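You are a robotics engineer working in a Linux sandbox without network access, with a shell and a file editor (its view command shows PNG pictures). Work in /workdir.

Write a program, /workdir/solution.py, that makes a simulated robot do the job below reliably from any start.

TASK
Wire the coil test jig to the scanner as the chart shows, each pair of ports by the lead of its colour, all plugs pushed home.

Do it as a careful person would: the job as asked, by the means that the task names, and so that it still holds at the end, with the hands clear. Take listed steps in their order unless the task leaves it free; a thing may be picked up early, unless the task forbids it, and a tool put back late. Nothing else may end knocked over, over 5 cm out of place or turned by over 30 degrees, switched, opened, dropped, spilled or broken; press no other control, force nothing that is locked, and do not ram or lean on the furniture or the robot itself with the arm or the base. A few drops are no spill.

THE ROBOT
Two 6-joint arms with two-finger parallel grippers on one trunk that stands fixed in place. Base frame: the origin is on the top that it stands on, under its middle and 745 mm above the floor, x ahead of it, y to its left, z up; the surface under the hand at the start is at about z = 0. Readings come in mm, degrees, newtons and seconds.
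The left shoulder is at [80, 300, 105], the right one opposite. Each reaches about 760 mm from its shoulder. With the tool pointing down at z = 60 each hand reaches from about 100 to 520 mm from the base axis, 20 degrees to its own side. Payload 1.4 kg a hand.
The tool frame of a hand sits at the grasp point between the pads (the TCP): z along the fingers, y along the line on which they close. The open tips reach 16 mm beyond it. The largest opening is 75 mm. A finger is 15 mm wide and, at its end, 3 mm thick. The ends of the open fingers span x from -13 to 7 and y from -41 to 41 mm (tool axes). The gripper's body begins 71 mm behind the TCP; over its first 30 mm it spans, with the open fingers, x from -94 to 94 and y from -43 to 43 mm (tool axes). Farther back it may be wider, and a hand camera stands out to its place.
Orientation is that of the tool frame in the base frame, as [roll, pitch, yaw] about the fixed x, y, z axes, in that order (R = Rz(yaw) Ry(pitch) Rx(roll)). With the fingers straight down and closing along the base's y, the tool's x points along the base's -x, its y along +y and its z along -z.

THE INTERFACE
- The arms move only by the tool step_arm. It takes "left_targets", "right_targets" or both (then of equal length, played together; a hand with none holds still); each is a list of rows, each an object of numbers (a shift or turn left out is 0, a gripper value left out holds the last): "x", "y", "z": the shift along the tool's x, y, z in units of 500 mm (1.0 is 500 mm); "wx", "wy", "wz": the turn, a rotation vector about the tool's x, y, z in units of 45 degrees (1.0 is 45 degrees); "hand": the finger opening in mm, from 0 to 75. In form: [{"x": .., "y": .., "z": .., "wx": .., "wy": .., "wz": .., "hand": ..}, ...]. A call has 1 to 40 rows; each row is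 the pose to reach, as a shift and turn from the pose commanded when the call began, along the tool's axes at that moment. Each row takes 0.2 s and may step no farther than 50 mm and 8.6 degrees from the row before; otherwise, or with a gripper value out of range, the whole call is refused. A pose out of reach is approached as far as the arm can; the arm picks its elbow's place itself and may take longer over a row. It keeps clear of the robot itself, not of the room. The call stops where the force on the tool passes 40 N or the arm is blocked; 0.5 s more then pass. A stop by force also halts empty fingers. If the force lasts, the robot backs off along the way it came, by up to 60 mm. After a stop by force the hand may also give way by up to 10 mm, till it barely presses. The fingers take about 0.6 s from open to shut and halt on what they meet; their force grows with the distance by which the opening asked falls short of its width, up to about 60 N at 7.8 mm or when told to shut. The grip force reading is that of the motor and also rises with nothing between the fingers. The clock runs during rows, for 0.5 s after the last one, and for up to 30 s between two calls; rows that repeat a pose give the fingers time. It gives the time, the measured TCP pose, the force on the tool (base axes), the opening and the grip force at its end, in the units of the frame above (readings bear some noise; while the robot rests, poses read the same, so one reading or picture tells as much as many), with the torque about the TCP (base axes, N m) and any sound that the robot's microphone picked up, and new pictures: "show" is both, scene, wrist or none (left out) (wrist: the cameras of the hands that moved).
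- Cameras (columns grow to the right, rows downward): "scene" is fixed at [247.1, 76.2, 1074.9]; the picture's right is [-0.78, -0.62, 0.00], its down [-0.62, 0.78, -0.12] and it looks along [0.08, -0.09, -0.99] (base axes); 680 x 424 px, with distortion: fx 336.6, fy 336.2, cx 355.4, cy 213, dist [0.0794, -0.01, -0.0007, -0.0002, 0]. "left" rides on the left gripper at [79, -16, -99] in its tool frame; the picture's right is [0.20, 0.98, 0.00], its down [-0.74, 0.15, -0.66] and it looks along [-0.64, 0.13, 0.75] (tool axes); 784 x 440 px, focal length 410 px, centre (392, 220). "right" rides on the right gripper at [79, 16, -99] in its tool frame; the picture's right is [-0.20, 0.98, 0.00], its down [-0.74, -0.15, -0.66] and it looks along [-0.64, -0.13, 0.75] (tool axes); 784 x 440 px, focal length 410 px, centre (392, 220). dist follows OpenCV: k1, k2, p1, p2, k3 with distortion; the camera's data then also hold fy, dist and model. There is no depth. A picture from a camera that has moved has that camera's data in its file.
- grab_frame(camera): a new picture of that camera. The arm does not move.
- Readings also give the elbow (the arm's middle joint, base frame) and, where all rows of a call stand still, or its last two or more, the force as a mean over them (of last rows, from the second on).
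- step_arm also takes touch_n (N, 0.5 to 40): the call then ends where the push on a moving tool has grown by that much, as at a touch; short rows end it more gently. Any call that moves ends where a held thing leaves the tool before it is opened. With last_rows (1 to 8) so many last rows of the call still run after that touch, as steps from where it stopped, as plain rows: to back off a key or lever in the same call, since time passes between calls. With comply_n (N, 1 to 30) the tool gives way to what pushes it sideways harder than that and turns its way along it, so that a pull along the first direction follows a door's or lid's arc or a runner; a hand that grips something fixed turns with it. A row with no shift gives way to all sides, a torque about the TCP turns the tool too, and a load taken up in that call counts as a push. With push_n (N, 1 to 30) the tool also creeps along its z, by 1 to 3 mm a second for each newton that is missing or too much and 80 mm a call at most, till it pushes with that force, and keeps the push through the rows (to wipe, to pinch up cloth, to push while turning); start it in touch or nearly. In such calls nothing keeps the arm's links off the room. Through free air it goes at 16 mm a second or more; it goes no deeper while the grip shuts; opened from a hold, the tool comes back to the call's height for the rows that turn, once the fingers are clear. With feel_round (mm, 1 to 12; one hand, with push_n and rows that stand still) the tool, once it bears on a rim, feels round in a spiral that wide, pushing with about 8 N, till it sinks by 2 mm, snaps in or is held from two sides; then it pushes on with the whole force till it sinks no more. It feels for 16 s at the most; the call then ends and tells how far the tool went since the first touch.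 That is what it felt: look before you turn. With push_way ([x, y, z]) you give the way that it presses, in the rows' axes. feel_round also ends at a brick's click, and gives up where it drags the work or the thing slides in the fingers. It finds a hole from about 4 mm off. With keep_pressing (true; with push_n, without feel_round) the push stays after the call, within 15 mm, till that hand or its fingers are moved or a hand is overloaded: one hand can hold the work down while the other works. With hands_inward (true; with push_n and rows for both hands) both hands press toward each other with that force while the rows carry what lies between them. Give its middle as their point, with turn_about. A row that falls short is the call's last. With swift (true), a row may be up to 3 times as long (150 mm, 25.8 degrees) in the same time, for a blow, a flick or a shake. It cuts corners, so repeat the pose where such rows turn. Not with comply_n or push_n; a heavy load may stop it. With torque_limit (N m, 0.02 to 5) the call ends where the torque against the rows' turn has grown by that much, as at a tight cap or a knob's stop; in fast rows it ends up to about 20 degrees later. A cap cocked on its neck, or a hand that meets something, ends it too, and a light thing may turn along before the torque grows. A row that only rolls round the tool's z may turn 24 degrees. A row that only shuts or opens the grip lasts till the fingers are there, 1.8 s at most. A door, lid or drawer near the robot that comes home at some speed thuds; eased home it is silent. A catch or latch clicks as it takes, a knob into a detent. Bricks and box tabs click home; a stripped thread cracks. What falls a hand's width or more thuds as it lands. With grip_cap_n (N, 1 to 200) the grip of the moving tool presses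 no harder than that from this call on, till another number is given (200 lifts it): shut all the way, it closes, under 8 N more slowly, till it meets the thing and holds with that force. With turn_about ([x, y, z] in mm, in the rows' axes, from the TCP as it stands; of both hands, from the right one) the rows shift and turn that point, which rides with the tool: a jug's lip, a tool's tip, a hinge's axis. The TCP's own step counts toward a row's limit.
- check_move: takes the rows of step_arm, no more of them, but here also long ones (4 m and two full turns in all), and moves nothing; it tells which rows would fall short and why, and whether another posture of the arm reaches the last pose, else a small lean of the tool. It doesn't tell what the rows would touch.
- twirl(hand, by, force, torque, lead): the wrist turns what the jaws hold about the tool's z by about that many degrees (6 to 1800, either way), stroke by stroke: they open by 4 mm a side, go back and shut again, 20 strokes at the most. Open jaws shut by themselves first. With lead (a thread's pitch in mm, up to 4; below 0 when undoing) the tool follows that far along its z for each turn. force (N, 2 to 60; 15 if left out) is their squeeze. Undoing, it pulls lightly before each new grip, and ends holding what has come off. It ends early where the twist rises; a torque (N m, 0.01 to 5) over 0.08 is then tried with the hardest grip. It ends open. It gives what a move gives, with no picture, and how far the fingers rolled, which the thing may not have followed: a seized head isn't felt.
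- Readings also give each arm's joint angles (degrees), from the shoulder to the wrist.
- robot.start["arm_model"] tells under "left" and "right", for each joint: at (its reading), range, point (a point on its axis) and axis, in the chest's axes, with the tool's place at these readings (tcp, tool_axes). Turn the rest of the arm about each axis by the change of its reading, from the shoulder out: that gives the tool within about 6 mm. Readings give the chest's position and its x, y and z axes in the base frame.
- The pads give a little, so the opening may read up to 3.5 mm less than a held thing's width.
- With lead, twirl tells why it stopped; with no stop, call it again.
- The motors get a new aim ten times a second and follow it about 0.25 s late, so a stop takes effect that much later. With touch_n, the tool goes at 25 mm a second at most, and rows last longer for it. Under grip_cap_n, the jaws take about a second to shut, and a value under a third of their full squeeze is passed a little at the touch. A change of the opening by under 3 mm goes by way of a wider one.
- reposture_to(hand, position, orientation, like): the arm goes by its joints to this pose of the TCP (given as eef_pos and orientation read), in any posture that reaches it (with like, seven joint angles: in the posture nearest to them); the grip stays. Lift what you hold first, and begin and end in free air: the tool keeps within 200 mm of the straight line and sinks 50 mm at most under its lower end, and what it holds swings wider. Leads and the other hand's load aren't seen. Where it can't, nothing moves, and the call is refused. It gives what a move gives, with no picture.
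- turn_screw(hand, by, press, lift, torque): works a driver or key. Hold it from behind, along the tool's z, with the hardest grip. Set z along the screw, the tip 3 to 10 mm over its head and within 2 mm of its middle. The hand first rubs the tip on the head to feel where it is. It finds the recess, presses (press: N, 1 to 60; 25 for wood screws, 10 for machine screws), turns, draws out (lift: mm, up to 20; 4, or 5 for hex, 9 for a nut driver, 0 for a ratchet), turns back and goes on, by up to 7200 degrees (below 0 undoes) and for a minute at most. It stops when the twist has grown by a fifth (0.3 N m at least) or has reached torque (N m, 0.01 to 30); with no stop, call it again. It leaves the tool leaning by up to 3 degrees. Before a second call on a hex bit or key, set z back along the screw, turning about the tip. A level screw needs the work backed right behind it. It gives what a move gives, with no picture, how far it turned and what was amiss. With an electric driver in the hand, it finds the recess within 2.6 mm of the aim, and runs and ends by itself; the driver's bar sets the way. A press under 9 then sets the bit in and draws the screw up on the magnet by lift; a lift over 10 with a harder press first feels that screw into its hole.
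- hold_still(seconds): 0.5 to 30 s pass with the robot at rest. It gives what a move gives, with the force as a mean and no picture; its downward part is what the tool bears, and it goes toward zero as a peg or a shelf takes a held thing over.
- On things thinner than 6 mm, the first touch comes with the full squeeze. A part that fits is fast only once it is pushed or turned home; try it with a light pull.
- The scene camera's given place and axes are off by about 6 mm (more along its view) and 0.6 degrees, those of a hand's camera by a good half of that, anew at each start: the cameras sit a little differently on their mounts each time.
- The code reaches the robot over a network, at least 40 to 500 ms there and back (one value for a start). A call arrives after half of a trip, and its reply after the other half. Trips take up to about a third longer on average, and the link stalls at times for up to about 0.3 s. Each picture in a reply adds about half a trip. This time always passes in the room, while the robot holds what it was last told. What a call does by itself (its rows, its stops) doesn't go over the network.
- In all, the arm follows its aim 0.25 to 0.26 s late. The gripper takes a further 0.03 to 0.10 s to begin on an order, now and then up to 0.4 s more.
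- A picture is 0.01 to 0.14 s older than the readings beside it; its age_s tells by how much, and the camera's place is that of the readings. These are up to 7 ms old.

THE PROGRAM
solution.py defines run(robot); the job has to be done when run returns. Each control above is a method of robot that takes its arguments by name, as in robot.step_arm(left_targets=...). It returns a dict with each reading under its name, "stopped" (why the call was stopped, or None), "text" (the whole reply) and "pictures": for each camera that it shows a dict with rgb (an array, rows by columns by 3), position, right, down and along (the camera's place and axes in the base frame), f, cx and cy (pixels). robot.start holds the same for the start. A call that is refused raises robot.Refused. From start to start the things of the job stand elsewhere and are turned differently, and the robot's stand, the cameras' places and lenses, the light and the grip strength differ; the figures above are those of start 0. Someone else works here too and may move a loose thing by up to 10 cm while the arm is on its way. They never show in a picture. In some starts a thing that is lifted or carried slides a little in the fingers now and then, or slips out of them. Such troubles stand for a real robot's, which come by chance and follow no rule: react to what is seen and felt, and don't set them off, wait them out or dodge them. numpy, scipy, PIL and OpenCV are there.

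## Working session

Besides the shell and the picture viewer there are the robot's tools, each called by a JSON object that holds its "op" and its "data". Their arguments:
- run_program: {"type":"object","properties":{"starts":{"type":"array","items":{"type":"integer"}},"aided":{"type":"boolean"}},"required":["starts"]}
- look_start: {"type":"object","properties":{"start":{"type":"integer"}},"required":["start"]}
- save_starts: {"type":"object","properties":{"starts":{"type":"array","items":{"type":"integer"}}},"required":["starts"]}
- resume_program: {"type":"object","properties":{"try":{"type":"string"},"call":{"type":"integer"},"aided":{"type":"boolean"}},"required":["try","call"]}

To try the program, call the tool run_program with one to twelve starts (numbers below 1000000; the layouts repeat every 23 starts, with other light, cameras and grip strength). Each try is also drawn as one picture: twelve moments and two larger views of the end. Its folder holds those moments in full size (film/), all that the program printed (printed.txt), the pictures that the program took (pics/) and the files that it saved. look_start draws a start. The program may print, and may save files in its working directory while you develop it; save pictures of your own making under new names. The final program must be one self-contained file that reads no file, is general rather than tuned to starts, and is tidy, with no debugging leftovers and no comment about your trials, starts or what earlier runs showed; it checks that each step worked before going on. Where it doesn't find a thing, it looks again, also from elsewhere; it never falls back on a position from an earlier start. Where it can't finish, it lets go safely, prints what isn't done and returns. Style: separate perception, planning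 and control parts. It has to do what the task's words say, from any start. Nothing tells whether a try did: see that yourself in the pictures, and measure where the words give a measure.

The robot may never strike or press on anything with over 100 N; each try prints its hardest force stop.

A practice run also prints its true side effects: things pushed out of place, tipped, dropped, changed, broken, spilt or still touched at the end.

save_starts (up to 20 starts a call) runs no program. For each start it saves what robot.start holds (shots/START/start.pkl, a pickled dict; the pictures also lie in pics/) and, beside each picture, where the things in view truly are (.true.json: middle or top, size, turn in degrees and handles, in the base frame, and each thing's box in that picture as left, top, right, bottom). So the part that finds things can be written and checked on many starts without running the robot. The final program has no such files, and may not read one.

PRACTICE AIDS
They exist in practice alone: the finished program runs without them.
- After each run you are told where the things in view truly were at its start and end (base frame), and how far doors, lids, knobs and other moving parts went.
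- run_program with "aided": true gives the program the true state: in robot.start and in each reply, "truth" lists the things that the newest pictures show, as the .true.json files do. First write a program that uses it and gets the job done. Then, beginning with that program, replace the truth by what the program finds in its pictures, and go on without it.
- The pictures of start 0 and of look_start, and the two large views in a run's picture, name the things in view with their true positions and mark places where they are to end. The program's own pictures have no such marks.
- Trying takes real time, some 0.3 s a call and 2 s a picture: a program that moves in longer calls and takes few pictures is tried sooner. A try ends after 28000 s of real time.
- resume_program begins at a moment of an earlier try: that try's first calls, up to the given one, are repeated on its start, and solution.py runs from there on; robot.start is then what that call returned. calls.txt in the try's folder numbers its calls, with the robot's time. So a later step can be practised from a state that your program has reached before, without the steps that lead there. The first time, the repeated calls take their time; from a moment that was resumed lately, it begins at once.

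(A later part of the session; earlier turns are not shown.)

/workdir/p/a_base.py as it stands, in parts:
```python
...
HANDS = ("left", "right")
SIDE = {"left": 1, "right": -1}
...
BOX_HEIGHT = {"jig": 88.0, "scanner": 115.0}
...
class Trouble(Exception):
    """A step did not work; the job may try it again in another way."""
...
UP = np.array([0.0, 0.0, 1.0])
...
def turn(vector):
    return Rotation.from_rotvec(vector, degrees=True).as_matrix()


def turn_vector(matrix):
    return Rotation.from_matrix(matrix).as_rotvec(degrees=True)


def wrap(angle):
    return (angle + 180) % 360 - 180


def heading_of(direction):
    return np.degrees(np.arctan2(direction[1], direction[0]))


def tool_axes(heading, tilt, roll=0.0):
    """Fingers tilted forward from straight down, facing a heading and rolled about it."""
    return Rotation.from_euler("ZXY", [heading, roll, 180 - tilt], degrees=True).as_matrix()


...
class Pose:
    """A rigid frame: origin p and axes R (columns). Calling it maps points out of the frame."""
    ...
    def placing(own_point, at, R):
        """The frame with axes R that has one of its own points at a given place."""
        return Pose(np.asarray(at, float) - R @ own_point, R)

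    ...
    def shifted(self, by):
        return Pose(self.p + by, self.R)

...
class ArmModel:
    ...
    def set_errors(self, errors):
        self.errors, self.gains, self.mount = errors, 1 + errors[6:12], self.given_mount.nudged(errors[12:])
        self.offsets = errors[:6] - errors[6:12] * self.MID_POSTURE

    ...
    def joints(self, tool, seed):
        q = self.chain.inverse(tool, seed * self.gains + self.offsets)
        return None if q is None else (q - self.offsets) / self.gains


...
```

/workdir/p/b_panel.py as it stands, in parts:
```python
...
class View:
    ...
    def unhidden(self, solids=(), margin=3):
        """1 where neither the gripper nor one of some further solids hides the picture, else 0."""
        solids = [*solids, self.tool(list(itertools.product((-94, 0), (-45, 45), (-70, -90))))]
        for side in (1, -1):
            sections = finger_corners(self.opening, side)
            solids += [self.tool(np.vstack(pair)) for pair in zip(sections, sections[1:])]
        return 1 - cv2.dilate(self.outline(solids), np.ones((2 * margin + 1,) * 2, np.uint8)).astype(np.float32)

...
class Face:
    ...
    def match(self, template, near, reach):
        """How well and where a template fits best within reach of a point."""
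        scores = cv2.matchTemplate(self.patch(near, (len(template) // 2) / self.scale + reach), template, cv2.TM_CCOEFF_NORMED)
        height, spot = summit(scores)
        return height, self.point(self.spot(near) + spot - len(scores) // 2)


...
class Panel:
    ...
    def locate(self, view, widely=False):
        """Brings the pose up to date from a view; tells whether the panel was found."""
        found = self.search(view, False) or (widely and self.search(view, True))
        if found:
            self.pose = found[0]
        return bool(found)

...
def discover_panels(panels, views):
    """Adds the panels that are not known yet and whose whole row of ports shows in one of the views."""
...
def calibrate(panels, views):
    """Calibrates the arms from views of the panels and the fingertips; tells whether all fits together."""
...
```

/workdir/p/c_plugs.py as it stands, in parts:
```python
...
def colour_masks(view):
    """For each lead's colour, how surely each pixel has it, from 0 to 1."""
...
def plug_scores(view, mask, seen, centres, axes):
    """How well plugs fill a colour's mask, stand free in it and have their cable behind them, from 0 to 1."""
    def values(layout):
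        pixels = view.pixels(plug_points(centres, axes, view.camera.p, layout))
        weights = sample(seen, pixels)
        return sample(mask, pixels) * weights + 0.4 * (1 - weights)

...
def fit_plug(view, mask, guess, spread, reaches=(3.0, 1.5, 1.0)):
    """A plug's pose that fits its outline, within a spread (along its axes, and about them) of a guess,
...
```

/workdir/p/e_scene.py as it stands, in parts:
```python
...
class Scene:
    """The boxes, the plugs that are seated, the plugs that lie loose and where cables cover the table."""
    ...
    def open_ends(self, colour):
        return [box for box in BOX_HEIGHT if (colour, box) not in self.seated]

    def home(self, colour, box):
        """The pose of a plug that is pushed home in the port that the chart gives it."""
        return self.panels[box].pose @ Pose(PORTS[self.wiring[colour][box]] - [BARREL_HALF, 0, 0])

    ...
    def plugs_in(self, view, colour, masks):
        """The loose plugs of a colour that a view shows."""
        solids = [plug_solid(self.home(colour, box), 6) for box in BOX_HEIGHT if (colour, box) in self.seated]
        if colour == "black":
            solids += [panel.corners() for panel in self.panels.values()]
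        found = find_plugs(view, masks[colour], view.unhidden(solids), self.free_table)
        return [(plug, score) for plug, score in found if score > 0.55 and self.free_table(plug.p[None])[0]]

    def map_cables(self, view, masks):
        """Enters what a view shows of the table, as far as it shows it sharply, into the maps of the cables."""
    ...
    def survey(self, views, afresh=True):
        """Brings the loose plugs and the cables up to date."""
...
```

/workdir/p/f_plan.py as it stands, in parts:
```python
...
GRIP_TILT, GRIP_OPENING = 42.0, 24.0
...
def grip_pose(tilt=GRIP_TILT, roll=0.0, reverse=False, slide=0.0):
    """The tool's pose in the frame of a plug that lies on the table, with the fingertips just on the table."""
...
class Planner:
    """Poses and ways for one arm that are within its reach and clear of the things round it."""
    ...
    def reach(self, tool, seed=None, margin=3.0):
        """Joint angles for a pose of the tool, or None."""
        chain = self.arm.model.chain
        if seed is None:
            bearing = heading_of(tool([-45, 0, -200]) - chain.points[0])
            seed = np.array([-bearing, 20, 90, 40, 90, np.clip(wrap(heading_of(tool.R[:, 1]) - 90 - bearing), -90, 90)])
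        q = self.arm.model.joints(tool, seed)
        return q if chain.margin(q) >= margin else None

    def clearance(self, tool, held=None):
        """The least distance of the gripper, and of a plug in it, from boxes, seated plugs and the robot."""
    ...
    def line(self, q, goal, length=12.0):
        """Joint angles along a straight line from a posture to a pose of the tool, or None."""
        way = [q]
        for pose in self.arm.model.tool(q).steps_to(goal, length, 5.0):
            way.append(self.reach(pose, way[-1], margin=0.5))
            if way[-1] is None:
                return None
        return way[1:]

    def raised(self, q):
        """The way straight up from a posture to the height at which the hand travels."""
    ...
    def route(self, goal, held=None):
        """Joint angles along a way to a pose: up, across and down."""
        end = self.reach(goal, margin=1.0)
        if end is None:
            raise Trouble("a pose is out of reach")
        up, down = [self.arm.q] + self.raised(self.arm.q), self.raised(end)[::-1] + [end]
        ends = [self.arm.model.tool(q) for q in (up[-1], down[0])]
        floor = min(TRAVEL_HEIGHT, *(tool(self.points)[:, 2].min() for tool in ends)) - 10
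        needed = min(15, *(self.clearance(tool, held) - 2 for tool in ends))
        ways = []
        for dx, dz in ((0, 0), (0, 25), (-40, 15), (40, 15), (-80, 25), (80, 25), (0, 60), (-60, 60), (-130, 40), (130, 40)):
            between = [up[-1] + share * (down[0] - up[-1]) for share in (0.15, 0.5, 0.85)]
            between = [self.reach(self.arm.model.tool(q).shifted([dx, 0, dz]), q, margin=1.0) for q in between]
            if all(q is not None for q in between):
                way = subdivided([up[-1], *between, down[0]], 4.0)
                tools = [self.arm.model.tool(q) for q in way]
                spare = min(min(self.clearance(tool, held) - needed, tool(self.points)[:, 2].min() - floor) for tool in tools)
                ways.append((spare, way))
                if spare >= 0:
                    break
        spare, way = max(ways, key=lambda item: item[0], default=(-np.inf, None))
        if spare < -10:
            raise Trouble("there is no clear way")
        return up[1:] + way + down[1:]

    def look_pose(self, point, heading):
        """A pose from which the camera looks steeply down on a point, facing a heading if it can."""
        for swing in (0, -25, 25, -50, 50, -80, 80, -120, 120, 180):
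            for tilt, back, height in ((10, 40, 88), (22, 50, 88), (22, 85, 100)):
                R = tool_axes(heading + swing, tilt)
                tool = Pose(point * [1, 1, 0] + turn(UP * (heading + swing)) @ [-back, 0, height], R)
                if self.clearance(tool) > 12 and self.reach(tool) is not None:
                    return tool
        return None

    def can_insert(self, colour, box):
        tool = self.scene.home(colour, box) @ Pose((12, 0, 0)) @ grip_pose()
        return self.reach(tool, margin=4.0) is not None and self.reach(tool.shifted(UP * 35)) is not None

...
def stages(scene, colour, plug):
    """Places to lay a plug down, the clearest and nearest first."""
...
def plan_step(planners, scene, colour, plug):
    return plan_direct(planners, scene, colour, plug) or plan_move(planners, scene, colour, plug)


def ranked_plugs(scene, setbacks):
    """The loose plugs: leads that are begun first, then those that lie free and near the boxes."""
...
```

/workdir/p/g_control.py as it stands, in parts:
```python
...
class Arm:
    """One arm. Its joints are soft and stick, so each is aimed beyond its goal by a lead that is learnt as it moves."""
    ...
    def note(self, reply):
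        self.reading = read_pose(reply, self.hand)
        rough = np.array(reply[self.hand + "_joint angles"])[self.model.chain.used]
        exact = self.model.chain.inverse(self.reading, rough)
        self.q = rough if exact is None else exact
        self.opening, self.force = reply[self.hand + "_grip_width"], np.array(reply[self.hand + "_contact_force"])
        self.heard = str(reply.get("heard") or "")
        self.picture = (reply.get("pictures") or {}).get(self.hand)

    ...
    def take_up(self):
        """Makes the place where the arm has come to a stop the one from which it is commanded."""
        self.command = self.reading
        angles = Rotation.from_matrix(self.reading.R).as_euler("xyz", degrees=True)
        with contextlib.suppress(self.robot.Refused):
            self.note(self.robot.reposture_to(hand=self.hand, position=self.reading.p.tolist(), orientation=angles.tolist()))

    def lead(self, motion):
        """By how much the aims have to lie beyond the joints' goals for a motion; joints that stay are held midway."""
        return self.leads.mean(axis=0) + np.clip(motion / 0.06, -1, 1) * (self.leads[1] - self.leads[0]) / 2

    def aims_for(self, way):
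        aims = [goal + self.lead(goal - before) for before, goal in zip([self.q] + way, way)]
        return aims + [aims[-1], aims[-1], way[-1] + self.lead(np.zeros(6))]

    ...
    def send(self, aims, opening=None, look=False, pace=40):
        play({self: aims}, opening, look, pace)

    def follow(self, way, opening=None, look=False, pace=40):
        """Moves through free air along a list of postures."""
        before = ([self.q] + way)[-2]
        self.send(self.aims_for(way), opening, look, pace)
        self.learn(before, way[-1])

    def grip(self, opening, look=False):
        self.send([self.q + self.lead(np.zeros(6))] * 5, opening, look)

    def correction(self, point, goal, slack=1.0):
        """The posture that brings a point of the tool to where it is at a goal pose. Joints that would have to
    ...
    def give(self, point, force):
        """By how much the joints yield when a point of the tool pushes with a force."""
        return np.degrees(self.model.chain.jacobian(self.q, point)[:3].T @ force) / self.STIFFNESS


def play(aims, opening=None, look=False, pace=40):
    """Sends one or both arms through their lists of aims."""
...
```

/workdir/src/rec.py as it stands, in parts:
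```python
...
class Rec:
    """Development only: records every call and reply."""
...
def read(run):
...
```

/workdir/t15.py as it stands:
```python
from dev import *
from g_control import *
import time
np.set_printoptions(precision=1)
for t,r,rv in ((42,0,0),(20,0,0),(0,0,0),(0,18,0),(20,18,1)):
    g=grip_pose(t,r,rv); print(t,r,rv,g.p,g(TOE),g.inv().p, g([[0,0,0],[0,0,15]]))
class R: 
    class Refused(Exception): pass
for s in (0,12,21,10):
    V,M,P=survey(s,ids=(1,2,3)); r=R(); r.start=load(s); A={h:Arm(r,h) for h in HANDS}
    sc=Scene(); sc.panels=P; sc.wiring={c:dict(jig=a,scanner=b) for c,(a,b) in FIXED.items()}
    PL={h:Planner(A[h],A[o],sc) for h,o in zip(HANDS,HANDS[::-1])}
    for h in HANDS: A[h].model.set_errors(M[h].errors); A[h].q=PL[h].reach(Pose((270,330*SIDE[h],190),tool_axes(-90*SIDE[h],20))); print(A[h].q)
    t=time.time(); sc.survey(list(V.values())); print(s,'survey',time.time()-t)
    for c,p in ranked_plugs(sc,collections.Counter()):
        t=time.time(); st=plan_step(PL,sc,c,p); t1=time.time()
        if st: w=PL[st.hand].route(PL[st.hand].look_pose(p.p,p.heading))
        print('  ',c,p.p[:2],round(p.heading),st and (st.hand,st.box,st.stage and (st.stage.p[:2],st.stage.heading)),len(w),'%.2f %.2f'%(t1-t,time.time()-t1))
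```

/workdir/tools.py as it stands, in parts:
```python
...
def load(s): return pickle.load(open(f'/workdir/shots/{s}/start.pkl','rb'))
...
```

```bash
cd /workdir; cat >> p/c_plugs.py <<'E'


def track_plug(view, mask, guess, reach):
    """A plug's pose, within reach of a guess across the line of sight, and the share of its outline that fits."""
    steps = np.linspace(-reach, reach, int(2 * reach) + 1)
    shifts = np.array([[0, across, up] for across in steps for up in steps])
    scores = plug_scores(view, mask, view.unhidden(), guess(shifts), np.tile(guess.R[:, 0], (len(shifts), 1)))
    best = shifts[np.argmax(scores - 0.1 * np.sum(shifts ** 2, axis=1) / reach ** 2)]
    plug, fits = fit_plug(view, mask, guess @ Pose(best), [2.5, 3, 3, 0.01, 2, 3])
    return plug, fits.mean()


def held_plug(view, mask, guess):
    """The pose in the tool frame of the plug between the fingers, and the share of its outline that fits."""
    plug, fits = fit_plug(view, mask, view.tool @ guess, [3, 3, 3, 0.01, 6, 1], (4, 2.5, 1.5, 1, 1))
    return view.tool.inv() @ plug, fits.mean()
E
python - <<'E'
import re
s=open('/workdir/p/f_plan.py').read()
s=s.replace("margin=0.5","margin=1.5").replace("margin=1.0","margin=1.5")
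s=s.replace("((10, 40, 88), (22, 50, 88), (22, 85, 100))","((10, 30, 88), (22, 50, 88), (22, 85, 100))").replace("self.clearance(tool) > 12 and","self.clearance(tool) > 18 and")
open('/workdir/p/f_plan.py','w').write(s)
E
cat > p/h_skills.py <<'E'
from g_control import *


# ---------------------------------------------------------------------------------------------
# Control: what one arm does with a plug
# ---------------------------------------------------------------------------------------------

PIN_LENGTH = PIN_END - BARREL_HALF
PIN_TIP = np.array([PIN_END, 0.0, 0.0])


class Aim:
    """Where a port's hole may truly be, seen from where the pictures put it, given the tries that missed it."""

    OFFSETS = np.array(list(itertools.product(np.arange(-6, 6.1, 0.5), repeat=2)))
    CATCH = 1.7

    def __init__(self):
        self.odds = (1 + np.sum((self.OFFSETS / [1.2, 1.8]) ** 2, axis=1) / 4) ** -3

    def catches(self, offsets):
        return 1 / (1 + (np.linalg.norm(np.atleast_2d(offsets)[:, None] - self.OFFSETS, axis=2) / self.CATCH) ** 6)

    def best(self):
        return self.OFFSETS[np.argmax(self.catches(self.OFFSETS) @ self.odds)]

    def missed(self, offset):
        self.odds *= 1 - 0.9 * self.catches(offset)[0]


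class Worker:
    """One arm with its camera. held is the pose, in the tool frame, of the plug that it holds."""

    def __init__(self, arm, other, scene):
        self.arm, self.scene, self.planner = arm, scene, Planner(arm, other, scene)
        self.held = self.colour = None

    def say(self, *a): print(f"{self.arm.clock:7.1f} #{self.arm.robot.n - 1} {self.arm.hand[0]}", *[np.round(x, 1) if isinstance(x, (np.ndarray, float)) else x for x in a], flush=True) #dev

    def go(self, goal, opening=None, look=False):
        self.arm.follow(self.planner.route(goal, self.held), opening, look)

    def slide(self, goal, look=False):
        way = self.planner.line(self.arm.q, goal)
        if way is None:
            raise Trouble("a straight move is out of reach")
        self.arm.follow(way, look=look)

    def servo(self, point, goal):
        """A short move that brings a point of the tool to where it is at a goal pose, and a new view."""
        if np.linalg.norm(goal(point) - self.arm.tool(point)) > 20:
            self.slide(goal, look=True)
        else:
            self.arm.follow([self.arm.correction(point, goal)], look=True)
        return self.arm.view()

    def inspect(self, colour, plug):
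        """The exact pose of a loose plug, from a look steeply down on it."""
        pose = self.planner.look_pose(plug.p, plug.heading)
        if pose is None:
            raise Trouble("the plug cannot be looked at")
        self.go(pose, 40, look=True)
        view = self.arm.view()
        masks = colour_masks(view)
        self.scene.map_cables(view, masks)
        found = self.scene.plugs_in(view, colour, masks)
        self.say("inspect", [(p.p.round(0).tolist(), round(p.heading), round(float(s), 2)) for p, s in found]) #dev
        if not found:
            raise Trouble("the plug is not where it was seen")
        return max(found, key=lambda item: item[1] - np.linalg.norm(item[0].p - plug.p) / 100)[0]

    def pick(self, colour, plug, grip):
        """Comes down round a plug under the camera's watch, grips it and lifts it."""
        self.go((plug @ grip).shifted(UP * 24), GRIP_OPENING, look=True)
        view, reach = self.arm.view(), 8
        for height in (10, 0.5, 0.5, 0.5, 0.5, None):
            seen, share = track_plug(view, colour_masks(view)[colour], plug, reach)
            self.say("track", plug.inv()(seen.p), wrap(seen.heading - plug.heading), "share", round(share, 2)) #dev
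            if share > 0.3:
                plug, reach = Pose.level(*seen.p, seen.heading), 4
            elif reach > 4:
                raise Trouble("the plug is not under the fingers")
            miss = plug.inv()(self.arm.tool(TOE)) - grip(TOE)
            self.say("  miss", miss) #dev
            slack = 1 if height else 1.5
            if abs(miss[0]) < 2.5 * slack and abs(miss[1]) < 2.5 * slack and -3 * slack < miss[2] < 1.7 * slack:
                break
            if height is None:
                raise Trouble("the fingers do not get round the plug")
            view = self.servo(TOE, (plug @ grip).shifted(UP * height))
        self.arm.grip(0)
        self.colour, self.held = colour, self.arm.tool.inv() @ plug
        level = turn_vector(grip.R @ self.held.R)[1] * np.array([0, 1, 0])
        self.held = Pose(self.held.p * [1, 0, 1], grip.R.T @ turn(level))
        self.say("gripped", self.arm.opening) #dev
        if not 9.5 < self.arm.opening < 12.5:
            self.let_go()
            raise Trouble("the fingers did not close on the plug alone")
        self.slide(self.arm.tool.shifted(UP * 35), look=True)
        self.check_hold(self.arm.view())

    def check_hold(self, view=None):
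        """Makes sure that the plug is still in the fingers, and notes how it sits there if a view shows that well."""
        if self.arm.opening < 8:
            self.held = None
            raise Trouble("the plug slipped out of the fingers")
        if view:
            held, share = held_plug(view, colour_masks(view)[self.colour], self.held)
            self.say("  held", (self.held.inv() @ held)(PIN_TIP) - PIN_TIP, turn_vector(self.held.R.T @ held.R), "share", round(share, 2), "w", self.arm.opening) #dev
            if share > 0.33:
                self.held = held

    def let_go(self, opening=GRIP_OPENING):
        self.arm.grip(opening)
        self.held = None
        way = self.planner.raised(self.arm.q)
        if way:
            self.arm.follow(way)

    def lay(self, stage):
        """Lays the held plug on the table."""
        tool = stage @ self.held.inv()
        self.go(tool.shifted(UP * 25))
        self.check_hold()
        self.slide(tool)
        self.let_go(30)

    def before_port(self, box, gap, offset=(0, 0)):
        """The tool's pose with the pin's tip that far before its port, and as well in line with it as there is room for."""
        tip = self.scene.home(self.colour, box) @ Pose((BARREL_HALF - gap, *offset))
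        usual = grip_pose().R
        R = tip.R @ turn(np.clip(turn_vector(self.held.R.T @ usual.T), -4, [4, 8, 4])) @ usual
        return Pose.placing(self.held(PIN_TIP), tip.p, R)

    def tip_from_port(self, box):
        return self.scene.home(self.colour, box).inv()(self.arm.tool(self.held(PIN_TIP))) - [BARREL_HALF, 0, 0]

    def face_port(self, box):
        """Carries the plug to where the camera shows the panel, and finds that again."""
        poses = [self.before_port(box, gap, (0, rise)) for gap, rise in ((95, 28), (70, 28), (45, 20), (70, 50))]
        for pose in [pose for pose in poses if self.planner.reach(pose) is not None]:
            self.go(pose, look=True)
            view = self.arm.view()
            self.check_hold(view)
            before = self.scene.panels[box].pose #dev
            if self.scene.panels[box].locate(view, widely=True):
                self.say("panel", before.inv()(self.scene.panels[box].pose.p), turn_vector(before.R.T @ self.scene.panels[box].pose.R)) #dev
                return
        raise Trouble(f"the {box} is not in sight")

    def line_up(self, box, gaps, offset):
        """Brings the pin's tip just before its port, by gaps that get smaller."""
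        for gap in gaps + (2.5, 2.5):
            view = self.servo(self.held(PIN_TIP), self.before_port(box, gap, offset))
            self.check_hold(view if gap > 10 else None)
            found = self.scene.panels[box].locate(view)
            if not found and gap > 20:
                raise Trouble(f"the {box} is not in sight")
            tip = self.tip_from_port(box)
            self.say("line", gap, "tip", tip, "found" if found else "NOT FOUND") #dev
            if tip[0] > -4.5 and np.linalg.norm(tip[1:] - offset) < 1.0:
                break

    def push(self, box, offset, steps):
        """Aims the pin at growing depths with growing force, and gives the depth that it reaches at each step."""
        tip, before = self.held(PIN_TIP), self.arm.q
        for depth, force in steps:
            tool = self.before_port(box, -depth, offset)
            q = self.planner.reach(tool, before, margin=0.0)
            if q is None:
                raise Trouble("the port is out of reach")
            along = self.planner.arm.model.joints(self.before_port(box, -depth - 2, offset), q) - q
            axis = self.scene.home(self.colour, box).R[:, 0]
            self.arm.send([q + 0.9 * self.arm.lead(along) + self.arm.give(tip, force * axis)] * 2)
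            self.say("  push", depth, force, self.tip_from_port(box), "F", self.arm.force, self.arm.opening, self.arm.heard) #dev
            self.check_hold()
            yield depth, self.tip_from_port(box)[0]

    def enters(self, box, offset):
        """Feels whether the pin goes into the hole."""
        for aimed, depth in self.push(box, offset, ((0, 0), (2, 0), (4, 0), (6, 1), (8, 2), (10, 3), (11, 4))):
            if depth > 6.5 or aimed - depth > 5.5:
                break
        return depth > 4.5

    def snaps_home(self, box, offset):
        """Pushes a pin that has entered on until it is heard to snap in."""
        steps = [(12, 3), (14, 4), (16, 5), (18, 6), (19, 8), (19, 10), (19, 11.5), (19, 13), (19, 14.5), (19, 16), (19, 17.5)]
        return any("snap" in self.arm.heard for _ in self.push(box, offset, steps))

    def relax(self):
        self.arm.send([self.arm.q + self.arm.lead(np.zeros(6))] * 2)

    def insert(self, box):
        """Pushes the held plug home in its port of a box and lets go of it."""
        self.face_port(box)
        aim, gaps = Aim(), (32, 16, 7)
        for _ in range(7):
            offset = aim.best()
            self.line_up(box, gaps, offset)
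            if self.enters(box, offset):
                break
            aim.missed(self.tip_from_port(box)[1:])
            self.say("MISSED", offset) #dev
            self.relax()
            gaps = (14, 7)
        else:
            self.slide(self.before_port(box, 30))
            raise Trouble("the pin does not find its hole")
        snapped = self.snaps_home(box, self.tip_from_port(box)[1:])
        self.relax()
        self.arm.grip(20)
        self.held = None
        self.slide(self.arm.tool.shifted(self.scene.panels[box].pose.R @ [-10, 0, 28]), look=True)
        return snapped
E
cat > p/i_job.py <<'E'
from h_skills import *


# ---------------------------------------------------------------------------------------------
# The job
# ---------------------------------------------------------------------------------------------

Look = collections.namedtuple("Look", "x y z heading tilt roll opening", defaults=(0, 0))
"""A pose of the left hand; the right hand takes its mirror image."""

REST = Look(280, 300, 160, -90, 5, opening=75)
CALIBRATION_LOOKS = [REST, Look(230, 200, 150, -60, 0, opening=75), Look(250, 200, 150, 0, 0), Look(290, 160, 190, 0, 35),
                     Look(280, 170, 170, -12, 24), Look(300, 300, 190, -35, 35), Look(320, 140, 160, 20, 35), Look(320, 190, 170, 0, 35, -25)]
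MORE_PANEL_LOOKS = [Look(290, 160, 190, -15, 35), Look(260, 150, 170, 10, 24), Look(270, 220, 180, -28, 28), Look(270, 260, 180, 10, 28),
                    Look(240, 140, 170, -20, 22)]
TABLE_LOOKS = [REST._replace(opening=0), Look(330, 160, 140, -90, 0, opening=75), Look(200, 160, 140, -90, 0, opening=75),
               Look(250, 200, 150, 0, 0), Look(200, 130, 150, -20, 0, opening=75), Look(300, 300, 150, 20, 0, opening=75),
               Look(210, 300, 150, 40, 0, opening=75)]


class Job:
    def __init__(self, robot):
        self.scene = Scene()
        self.arms = left, right = [Arm(robot, hand) for hand in HANDS]
        self.workers = {"left": Worker(left, right, self.scene), "right": Worker(right, left, self.scene)}
        self.planners = {hand: worker.planner for hand, worker in self.workers.items()}
        self.setbacks = collections.Counter()

    def say(self, *a): self.workers["left"].say(*a) #dev

    def look(self, look):
        """Brings both hands to a look and gives their views."""
        aims = {}
        for hand, planner in self.planners.items():
            side = SIDE[hand]
            goal = Pose((look.x, side * look.y, look.z), tool_axes(side * look.heading, look.tilt, side * look.roll))
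            there = np.linalg.norm(planner.arm.tool.p - goal.p) < 12 and np.linalg.norm(turn_vector(goal.R.T @ planner.arm.tool.R)) < 6
            aims[planner.arm] = [planner.arm.q + planner.arm.lead(np.zeros(6))] * 3 if there else planner.arm.aims_for(planner.route(goal))
        play(aims, look.opening, look=True)
        return [arm.view() for arm in self.arms]

    def prepare(self):
        """Finds the boxes, calibrates the arms on them and reads the chart."""
        for arm in self.arms:
            arm.take_up()
        views = [view for look in CALIBRATION_LOOKS for view in self.look(look)]
        for look in MORE_PANEL_LOOKS + [None]:
            discover_panels(self.scene.panels, views[4:])
            if len(self.scene.panels) == 2 and calibrate(self.scene.panels, views):
                break
            if look is None:
                raise Trouble("the jig and the scanner were not both found")
            views += self.look(look)
        self.say("panels", [(n, p.pose.p.round(0), round(p.pose.heading, 1)) for n, p in self.scene.panels.items()], len(views)) #dev
        self.scene.wiring = {c: dict(jig=a, scanner=b) for c, (a, b) in FIXED.items()}

    def next_step(self):
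        """Looks over the table, from further places if need be, and plans what to do with one of the plugs."""
        self.scene.survey(self.look(REST))
        for look in TABLE_LOOKS + [None]:
            begun = [colour for colour in self.scene.wiring if len(self.scene.open_ends(colour)) == 1]
            self.say("loose", {c: [(*p.p[:2].round().astype(int).tolist(), round(p.heading), round(float(s), 2)) for p, s in f] for c, f in self.scene.loose.items() if f}) #dev
            if look is not TABLE_LOOKS[0] or all(self.scene.loose[colour] for colour in begun):
                for colour, plug in ranked_plugs(self.scene, self.setbacks):
                    step = plan_step(self.planners, self.scene, colour, plug)
                    if step:
                        return step
                    self.say("no plan", colour, plug.p) #dev
            if look:
                self.scene.survey(self.look(look), afresh=False)
        return None

    def carry_out(self, step):
        self.look(REST) if self.arms[0].tool.p[1] < 280 and self.arms[1].tool.p[1] > -280 else None
        self.say("STEP", step.hand, step.colour, step.plug.p, step.plug.heading, step.box, step.stage and (step.stage.p, step.stage.heading)) #dev
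        worker = self.workers[step.hand]
        plug = worker.inspect(step.colour, step.plug)
        step = plan_step(self.planners, self.scene, step.colour, plug)
        if step is None:
            raise Trouble("the plug cannot be gripped where it lies")
        self.say("step", step.hand, step.colour, step.plug.p, step.plug.heading, step.box, step.stage and (step.stage.p, step.stage.heading), heading_of(step.grip.R[:, 1]) - 90) #dev
        if step.hand != worker.arm.hand:
            self.look(REST)
            worker = self.workers[step.hand]
            plug = worker.inspect(step.colour, plug)
        worker.pick(step.colour, plug, step.grip)
        if step.box:
            snapped = worker.insert(step.box)
            self.say("SEATED" if snapped else "NOT SNAPPED", step.colour, step.box) #dev
            self.scene.seated.add((step.colour, step.box))
        else:
            worker.lay(step.stage)

    def recover(self):
        """Lays down what the hands still hold."""
        for worker in self.workers.values():
            if worker.held is not None:
                tool = lambda stage: stage @ worker.held.inv()
                places = stages(self.scene, worker.colour, worker.arm.tool @ worker.held)
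                stage = next((stage for stage in places if worker.planner.fits(tool(stage), 15.0)), None)
                with contextlib.suppress(Trouble):
                    worker.lay(stage) if stage else None
                if worker.held is not None:
                    worker.let_go()

    def wire(self):
        for _ in range(45):
            if len(self.scene.seated) == 2 * len(self.scene.wiring):
                break
            if self.arms[0].clock > LIMIT: break #dev
            step = self.next_step()
            if step is None:
                break
            try:
                self.carry_out(step)
            except Trouble as trouble:
                self.say("TROUBLE", trouble) #dev
                self.setbacks[step.colour] += 1
                self.recover()
        self.look(REST)


def run(robot):
    import sys; sys.path.insert(0, '/workdir/src'); from rec import Rec; robot = Rec(robot) #dev
    job = Job(robot)
    try:
        job.prepare()
        job.wire()
    except Trouble as trouble:
        print("Stopped:", trouble)
    print("seated", len(job.scene.seated), sorted(job.scene.seated))
LIMIT = 400 #dev
E
sed -i 's/^        self.heard = str(reply.get("heard") or "")/&\n        self.clock = reply["clock"] #dev/' p/g_control.py
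cat > build.py <<'E'
import sys,glob,re
dev='dev' in sys.argv
out=[]
for f in sorted(glob.glob('/workdir/p/?_*.py')):
    for l in open(f):
        if re.match(r'from [a-z]_\w+ import \*',l): continue
        if l.rstrip().endswith('#dev') and not dev: continue
        out.append(l)
s=''.join(out)
s=re.sub(r'\n{4,}','\n\n\n',s); s=re.sub(r'\n\n\n+(    )',r'\n\n\1',s)
for a in sys.argv[1:]:
    if '=' in a: s+=a+'\n'
open('/workdir/solution.py','w').write(s); compile(s,'solution.py','exec'); print(len(s.splitlines()),'lines')
E
python build.py dev; export OMP_NUM_THREADS=1; sed -i 's/Pose((270,330\*SIDE\[h\],190),tool_axes(-90\*SIDE\[h\],20))/Pose((280,300*SIDE[h],160),tool_axes(-90*SIDE[h],5))/' t15.py; python t15.py
```

```text
1445 lines
42 0 0 [-10.8   0.    9.6] [-6.   0.  -6.2] [-1.6  0.  14.4] [[-10.8   0.    9.6]
 [ -0.8   0.   -1.5]]
20 0 0 [-3.3  0.  10.3] [-4.7  0.  -6.2] [ 0.5  0.  10.8] [[-3.3  0.  10.3]
 [ 1.9  0.  -3.8]]
0 0 0 [2.  0.  8.8] [-5.   0.  -6.2] [2.  0.  8.8] [[ 2.   0.   8.8]
 [ 2.   0.  -6.2]]
0 18 0 [ 2.  -3.9 12.1] [-5.   0.7 -2.2] [ 2.  -0.  12.7] [[ 2.  -3.9 12.1]
 [ 2.   0.7 -2.2]]
20 18 1 [ 3.3  4.4 13.5] [ 4.7 -0.7 -2.2] [ 1.8  0.  14.5] [[ 3.3  4.4 13.5]
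 [-1.9  0.   0.1]]
[  8.4  -8.5 103.9  84.4  85.1 -82.8]
None
0 survey 1.2153205871582031Traceback (most recent call last):
  File "/workdir/t15.py", line 16, in <module>
    t=time.time(); st=plan_step(PL,sc,c,p); t1=time.time()
                      ~~~~~~~~~^^^^^^^^^^^
  File "/workdir/p/f_plan.py", line 210, in plan_step
    return plan_direct(planners, scene, colour, plug) or plan_move(planners, scene, colour, plug)
           ~~~~~~~~~~~^^^^^^^^^^^^^^^^^^^^^^^^^^^^^^^
  File "/workdir/p/f_plan.py", line 188, in plan_direct
    if boxes and planner.can_pick(plug, grip):
                 ~~~~~~~~~~~~~~~~^^^^^^^^^^^^
  File "/workdir/p/f_plan.py", line 132, in can_pick
    return self.fits(plug @ grip, 4.0)
           ~~~~~~~~~^^^^^^^^^^^^^^^^^^
  File "/workdir/p/f_plan.py", line 67, in fits
    if min(self.clearance(pose) for pose in poses) < clear:
       ~~~^^^^^^^^^^^^^^^^^^^^^^^^^^^^^^^^^^^^^^^^
  File "/workdir/p/f_plan.py", line 67, in <genexpr>
    if min(self.clearance(pose) for pose in poses) < clear:
           ~~~~~~~~~~~~~~^^^^^^
  File "/workdir/p/f_plan.py", line 61, in clearance
    gaps.append(np.linalg.norm(points - self.other.tool([-10, 0, -80])[None], axis=1) - 105)
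                                        ^^^^^^^^^^^^^^^
  File "/workdir/p/g_control.py", line 40, in tool
    return self.model.tool(self.q)
           ~~~~~~~~~~~~~~~^^^^^^^^
  File "/workdir/p/a_base.py", line 193, in tool
    return self.chain.forward(q * self.gains + self.offsets)
                              ~~^~~~~~~~~~~~
TypeError: unsupported operand type(s) for *: 'NoneType' and 'float'
```

```bash
cd /workdir; python - <<'E'
s=open('/workdir/p/i_job.py').read()
s=s.replace("""            there = np.linalg""","""            goal = next((lower for lower in (goal.shifted(-UP * by) for by in range(0, 50, 8)) if planner.reach(lower) is not None), goal)
            there = np.linalg""")
s=s.replace("REST = Look(280, 300, 160,","REST = Look(280, 300, 155,")
open('/workdir/p/i_job.py','w').write(s)
E
export OMP_NUM_THREADS=1; sed -i 's/300\*SIDE\[h\],160/300*SIDE[h],140/' t15.py; python t15.py | tail -n +11
```

```text
[  8.4  -9.  108.9  80.   85.1 -82.8]
[  7.1  -9.  108.6  82.2  85.3 -84. ]
0 survey 1.2000768184661865
   green [402.8 -12.5] -99 ('left', None, (array([300., 175.]), np.float64(0.0))) 14 0.12 0.01
   red [335.4 -92.3] 76 ('right', 'scanner', None) 12 0.01 0.01
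   red [308.6 -84.1] 81 ('right', 'scanner', None) 12 0.01 0.01
   orange [269.7  83.6] -81 ('left', 'jig', None) 14 0.01 0.01
   green [374.3 -11.2] -98 ('left', 'jig', None) 14 0.01 0.01
   orange [228.5  88.8] -81 ('left', 'jig', None) 14 0.01 0.01
   black [ 236.7 -278.7] 86 ('right', None, (array([ 240., -175.]), np.float64(0.0))) 6 0.09 0.01
   purple [218.8 -59.6] -102 ('left', 'jig', None) 16 0.01 0.01
   black [ 211.6 -279.8] 80 ('right', None, (array([ 240., -175.]), np.float64(0.0))) 8 0.10 0.01
   blue [173.3  86.3] -99 ('left', 'jig', None) 14 0.01 0.01
   yellow [ 360.4 -172.9] 96 ('right', 'scanner', None) 10 0.01 0.01
   yellow [ 386.1 -174.5] 84 ('right', 'scanner', None) 8 0.01 0.01
[  7.7 -10.6 110.4  81.9  87.1 -81.7]
[  7.5 -11.2 110.5  80.9  83.7 -81.9]
12 survey 1.2796423435211182
   purple [344.6 252.4] -93 ('left', 'jig', None) 6 0.01 0.00
   green [372.6 240. ] -93 ('left', 'jig', None) 6 0.01 0.00
   purple [316.4 252.7] -92 ('left', 'jig', None) 6 0.01 0.00
   green [400.8 239.7] -93 ('left', None, (array([300., 200.]), np.float64(0.0))) 6 0.08 0.01
   orange [284.7 256.5] -91 ('left', 'jig', None) 6 0.01 0.00
   black [256.8  65.3] 113 ('left', None, (array([220., 100.]), np.float64(45.00000000000001))) 44 0.10 0.03
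   orange [256.6 257. ] -92 ('left', 'jig', None) 6 0.01 0.00
   blue [246.8 177.2] -65 ('left', 'jig', None) 14 0.01 0.01
   blue [221.8 164.5] -65 ('left', None, (array([260., 125.]), np.float64(0.0))) 16 0.09 0.01
   red [346.8 110.9] 80 ('right', 'scanner', None) 20 0.01 0.01
   black [232.3  53.7] 112 ('left', None, (array([220., 100.]), np.float64(45.00000000000001))) 46 0.11 0.03
   red [374.1 106.7] 77 ('right', 'scanner', None) 16 0.01 0.01
   yellow [366.7 -79.5] 53 ('right', 'scanner', None) 18 0.01 0.01
   yellow [345.8 -65.7] 58 ('right', 'scanner', None) 18 0.01 0.01
[  8.  -10.6 108.9  77.3  83.5 -82.5]
[  6.6 -10.7 110.1  79.6  85.2 -83.4]
21 survey 1.1936454772949219
   green [309.9 -26.2] -93 ('left', 'jig', None) 12 0.01 0.01
   purple [384.3  26.1] -99 ('left', 'jig', None) 12 0.01 0.01
   black [ 271.7 -134. ] 120 ('left', None, (array([240., -75.]), np.float64(45.00000000000001))) 40 0.07 0.02
   green [281.7 -26.3] -93 ('left', 'jig', None) 14 0.01 0.01
   red [343.2 -82.6] 94 ('right', 'scanner', None) 14 0.01 0.01
   purple [355.8  28.5] -91 ('left', 'jig', None) 12 0.01 0.01
   red [370.5 -80.7] 92 ('right', 'scanner', None) 8 0.01 0.01
   orange [222.9 -11.8] -87 ('left', 'jig', None) 16 0.01 0.01
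   orange [190.5 -22.2] -93 ('left', 'jig', None) 18 0.01 0.01
   blue [101.5 -74. ] -83 ('left', 'jig', None) 24 0.01 0.01
   blue [ 73.2 -77.3] -82 ('left', None, (array([260., -75.]), np.float64(0.0))) 20 0.09 0.01
   yellow [ 377.4 -292.6] 86 ('right', 'scanner', None) 6 0.01 0.01
   yellow [ 345.3 -291.4] 87 ('right', 'scanner', None) 6 0.01 0.01
   black [ 239.3 -157.6] 117 ('left', None, (array([240., -75.]), np.float64(45.00000000000001))) 40 0.08 0.02
[  7.  -10.9 110.8  83.4  85.6 -86.3]
None
10 survey 1.093895435333252Traceback (most recent call last):
  File "/workdir/t15.py", line 17, in <module>
    if st: w=PL[st.hand].route(PL[st.hand].look_pose(p.p,p.heading))
             ~~~~~~~~~~~~~~~~~^^^^^^^^^^^^^^^^^^^^^^^^^^^^^^^^^^^^^^
  File "/workdir/p/f_plan.py", line 97, in route
    up, down = [self.arm.q] + self.raised(self.arm.q), self.raised(end)[::-1] + [end]
                              ~~~~~~~~~~~^^^^^^^^^^^^
  File "/workdir/p/f_plan.py", line 83, in raised
    tool = self.arm.model.tool(q)
  File "/workdir/p/a_base.py", line 193, in tool
    return self.chain.forward(q * self.gains + self.offsets)
                              ~~^~~~~~~~~~~~
TypeError: unsupported operand type(s) for *: 'NoneType' and 'float'
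```

```bash
cd /workdir; export OMP_NUM_THREADS=1; cat > t17.py <<'E'
from dev import *
from g_control import *
np.set_printoptions(precision=1)
class R: 
    class Refused(Exception): pass
for s in (0,12,21,10):
    V,M,P=survey(s,ids=(1,2,3)); r=R(); r.start=load(s); A={h:Arm(r,h) for h in HANDS}
    sc=Scene(); sc.panels=P; sc.wiring={c:dict(jig=a,scanner=b) for c,(a,b) in FIXED.items()}
    PL={h:Planner(A[h],A[o],sc) for h,o in zip(HANDS,HANDS[::-1])}
    for h in HANDS: A[h].model.set_errors(M[h].errors); A[h].q=PL[h].reach(Pose((280,300*SIDE[h],140),tool_axes(-90*SIDE[h],5)),margin=-10); print(h,M[h].errors[:6],M[h].errors[6:12]*100)
    sc.survey(list(V.values()))
    for p,_ in sc.loose['black']:
        pl=PL['right']; t=p@grip_pose()
        print(s,p.p,p.heading,[pl.can_insert('black',b) for b in BOX_HEIGHT],pl.clearance(t),pl.reach(t,margin=-50),pl.reach(t.shifted(UP*40),margin=-50))
    for h in HANDS:
        print(h,[''.join(c[0] if PL[h].can_insert(c,b) else '-' for c in sc.wiring) for b in BOX_HEIGHT])
E
python t17.py
```

```text
left [-1.  -1.9  1.6 -0.2 -0.1 -0.6] [ 2.4  0.5 -0.4  0.5 -0.9 -1.2]
right [ 0.3 -2.   2.  -1.8 -0.2  1.6] [ 3.2 -0.1 -1.3 -1.5 -0.1 -0.1]
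0 [ 211.6 -279.8    6.4] 80.09388460757506 [True, True] 39.02086251477017 [ -27.8  -11.9  146.    65.7   49.  -116.7] [ -27.8  -16.5  139.1   77.3   49.  -116.7]
0 [ 236.7 -278.7    6.2] 85.55580815207287 [True, True] 67.69817467374844 [ -22.5   -4.7  140.1   64.    49.5 -116.4] [ -22.5   -9.3  133.7   75.    49.5 -116.4]
left ['rybgopb', 'r-b----']
right ['-ybgopb', 'rybgopb']
left [-0.2 -0.3 -0.2 -1.6 -2.1 -1.1] [ 0.4  0.6  0.5 -0.8 -0.2 -0.4]
right [ 0.1  0.2 -0.2 -0.6  1.4 -1.1] [ 0.2 -0.4 -0.3 -1.   1.1 -0.7]
12 [256.8  65.3   6. ] 113.31209705351121 [False, True] 113.39728199993453 None None
12 [232.3  53.7   6.1] 111.81743898068014 [False, True] 130.92561351747375 None None
left ['rybgopb', 'rybgopb']
right ['-------', 'rybgopb']
left [-0.4 -0.3  1.4  3.   1.6  0.3] [ 0.3  0.2  1.2 -1.6  1.8  0.2]
right [ 0.9 -0.2  0.2  0.4 -0.1  0.9] [ 0.6  0.7  0.8 -0.2  0.6 -0.3]
21 [ 239.3 -157.6    6.2] 117.10891518683805 [True, True] 117.5538422496173 None None
21 [ 271.7 -134.     6.2] 119.94548404757384 [True, True] 82.0569018316404 None None
left ['rybgopb', 'r-b----']
right ['-ybgopb', 'rybgopb']
left [ 0.6  0.2 -0.7 -3.5 -0.6  4. ] [-0.1  1.   1.4  0.1 -0.3  0.1]
right [-1.3 -0.1 -0.4 -1.5  0.2  0.3] [ 0.2  0.3  0.4 -0.2  0.2 -0.1]
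10 [ 255.3 -161.2    6.4] 108.73810246788493 [True, True] 122.75892884756061 None None
10 [105.2 221.3   6.3] -92.42269146733388 [True, True] -54.11101469037209 None None
left ['rybgopb', 'ryb-o--']
right ['----opb', 'rybgopb']
```

```bash
cd /workdir; export OMP_NUM_THREADS=1; python - <<'E'
s=open('/workdir/p/f_plan.py').read()
old=s[s.index("            seed = np.array([-bearing"):s.index("        q = self.arm.model.joints(tool, seed)")]
new="""            twist = np.clip(wrap(heading_of(tool.R[:, 1]) - 90 - bearing), -100, 100)
            seed = np.array([-bearing * SIDE[self.arm.hand], 20, 90, 40, 90, twist * SIDE[self.arm.hand]])
"""
open('/workdir/p/f_plan.py','w').write(s.replace(old,new))
E
python t17.py | grep -v '^left\|^right'; python build.py dev
```

```text
0 [ 211.6 -279.8    6.4] 80.09388460757506 [True, True] 39.02086251477017 [ -27.8  -11.9  146.    65.7   49.  -116.7] [ -27.8  -16.5  139.1   77.3   49.  -116.7]
0 [ 236.7 -278.7    6.2] 85.55580815207287 [True, True] 67.69817467374844 [ -22.5   -4.7  140.1   64.    49.5 -116.4] [ -22.5   -9.3  133.7   75.    49.5 -116.4]
12 [256.8  65.3   6. ] 113.31209705351121 [False, True] 113.39728199993453 [ 48.8  19.9 113.3  22.7  48.7 -54.6] [ 48.8  16.2 108.3  31.5  48.7 -54.6]
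12 [232.3  53.7   6.1] 111.81743898068014 [False, True] 130.92561351747375 [ 51.2  14.4 120.7  18.6  51.  -50.4] [ 51.2  10.4 115.6  27.8  51.  -50.4]
21 [ 239.3 -157.6    6.2] 117.10891518683805 [True, True] 117.5538422496173 [  14.6    1.3  132.7   55.6   49.  -106.5] [  14.6   -2.8  126.7   65.8   49.  -106.5]
21 [ 271.7 -134.     6.2] 119.94548404757384 [True, True] 82.0569018316404 [  17.6   10.1  123.    56.4   48.7 -106.4] [  17.6    6.3  117.5   65.9   48.7 -106.4]
10 [ 255.3 -161.2    6.4] 108.73810246788493 [True, True] 122.75892884756061 [  11.7    2.2  134.1   54.3   43.9 -102.4] [  11.7   -2.3  128.3   64.6   43.9 -102.4]
10 [105.2 221.3   6.3] -92.42269146733388 [True, True] -54.11101469037209 None None
1447 lines
```

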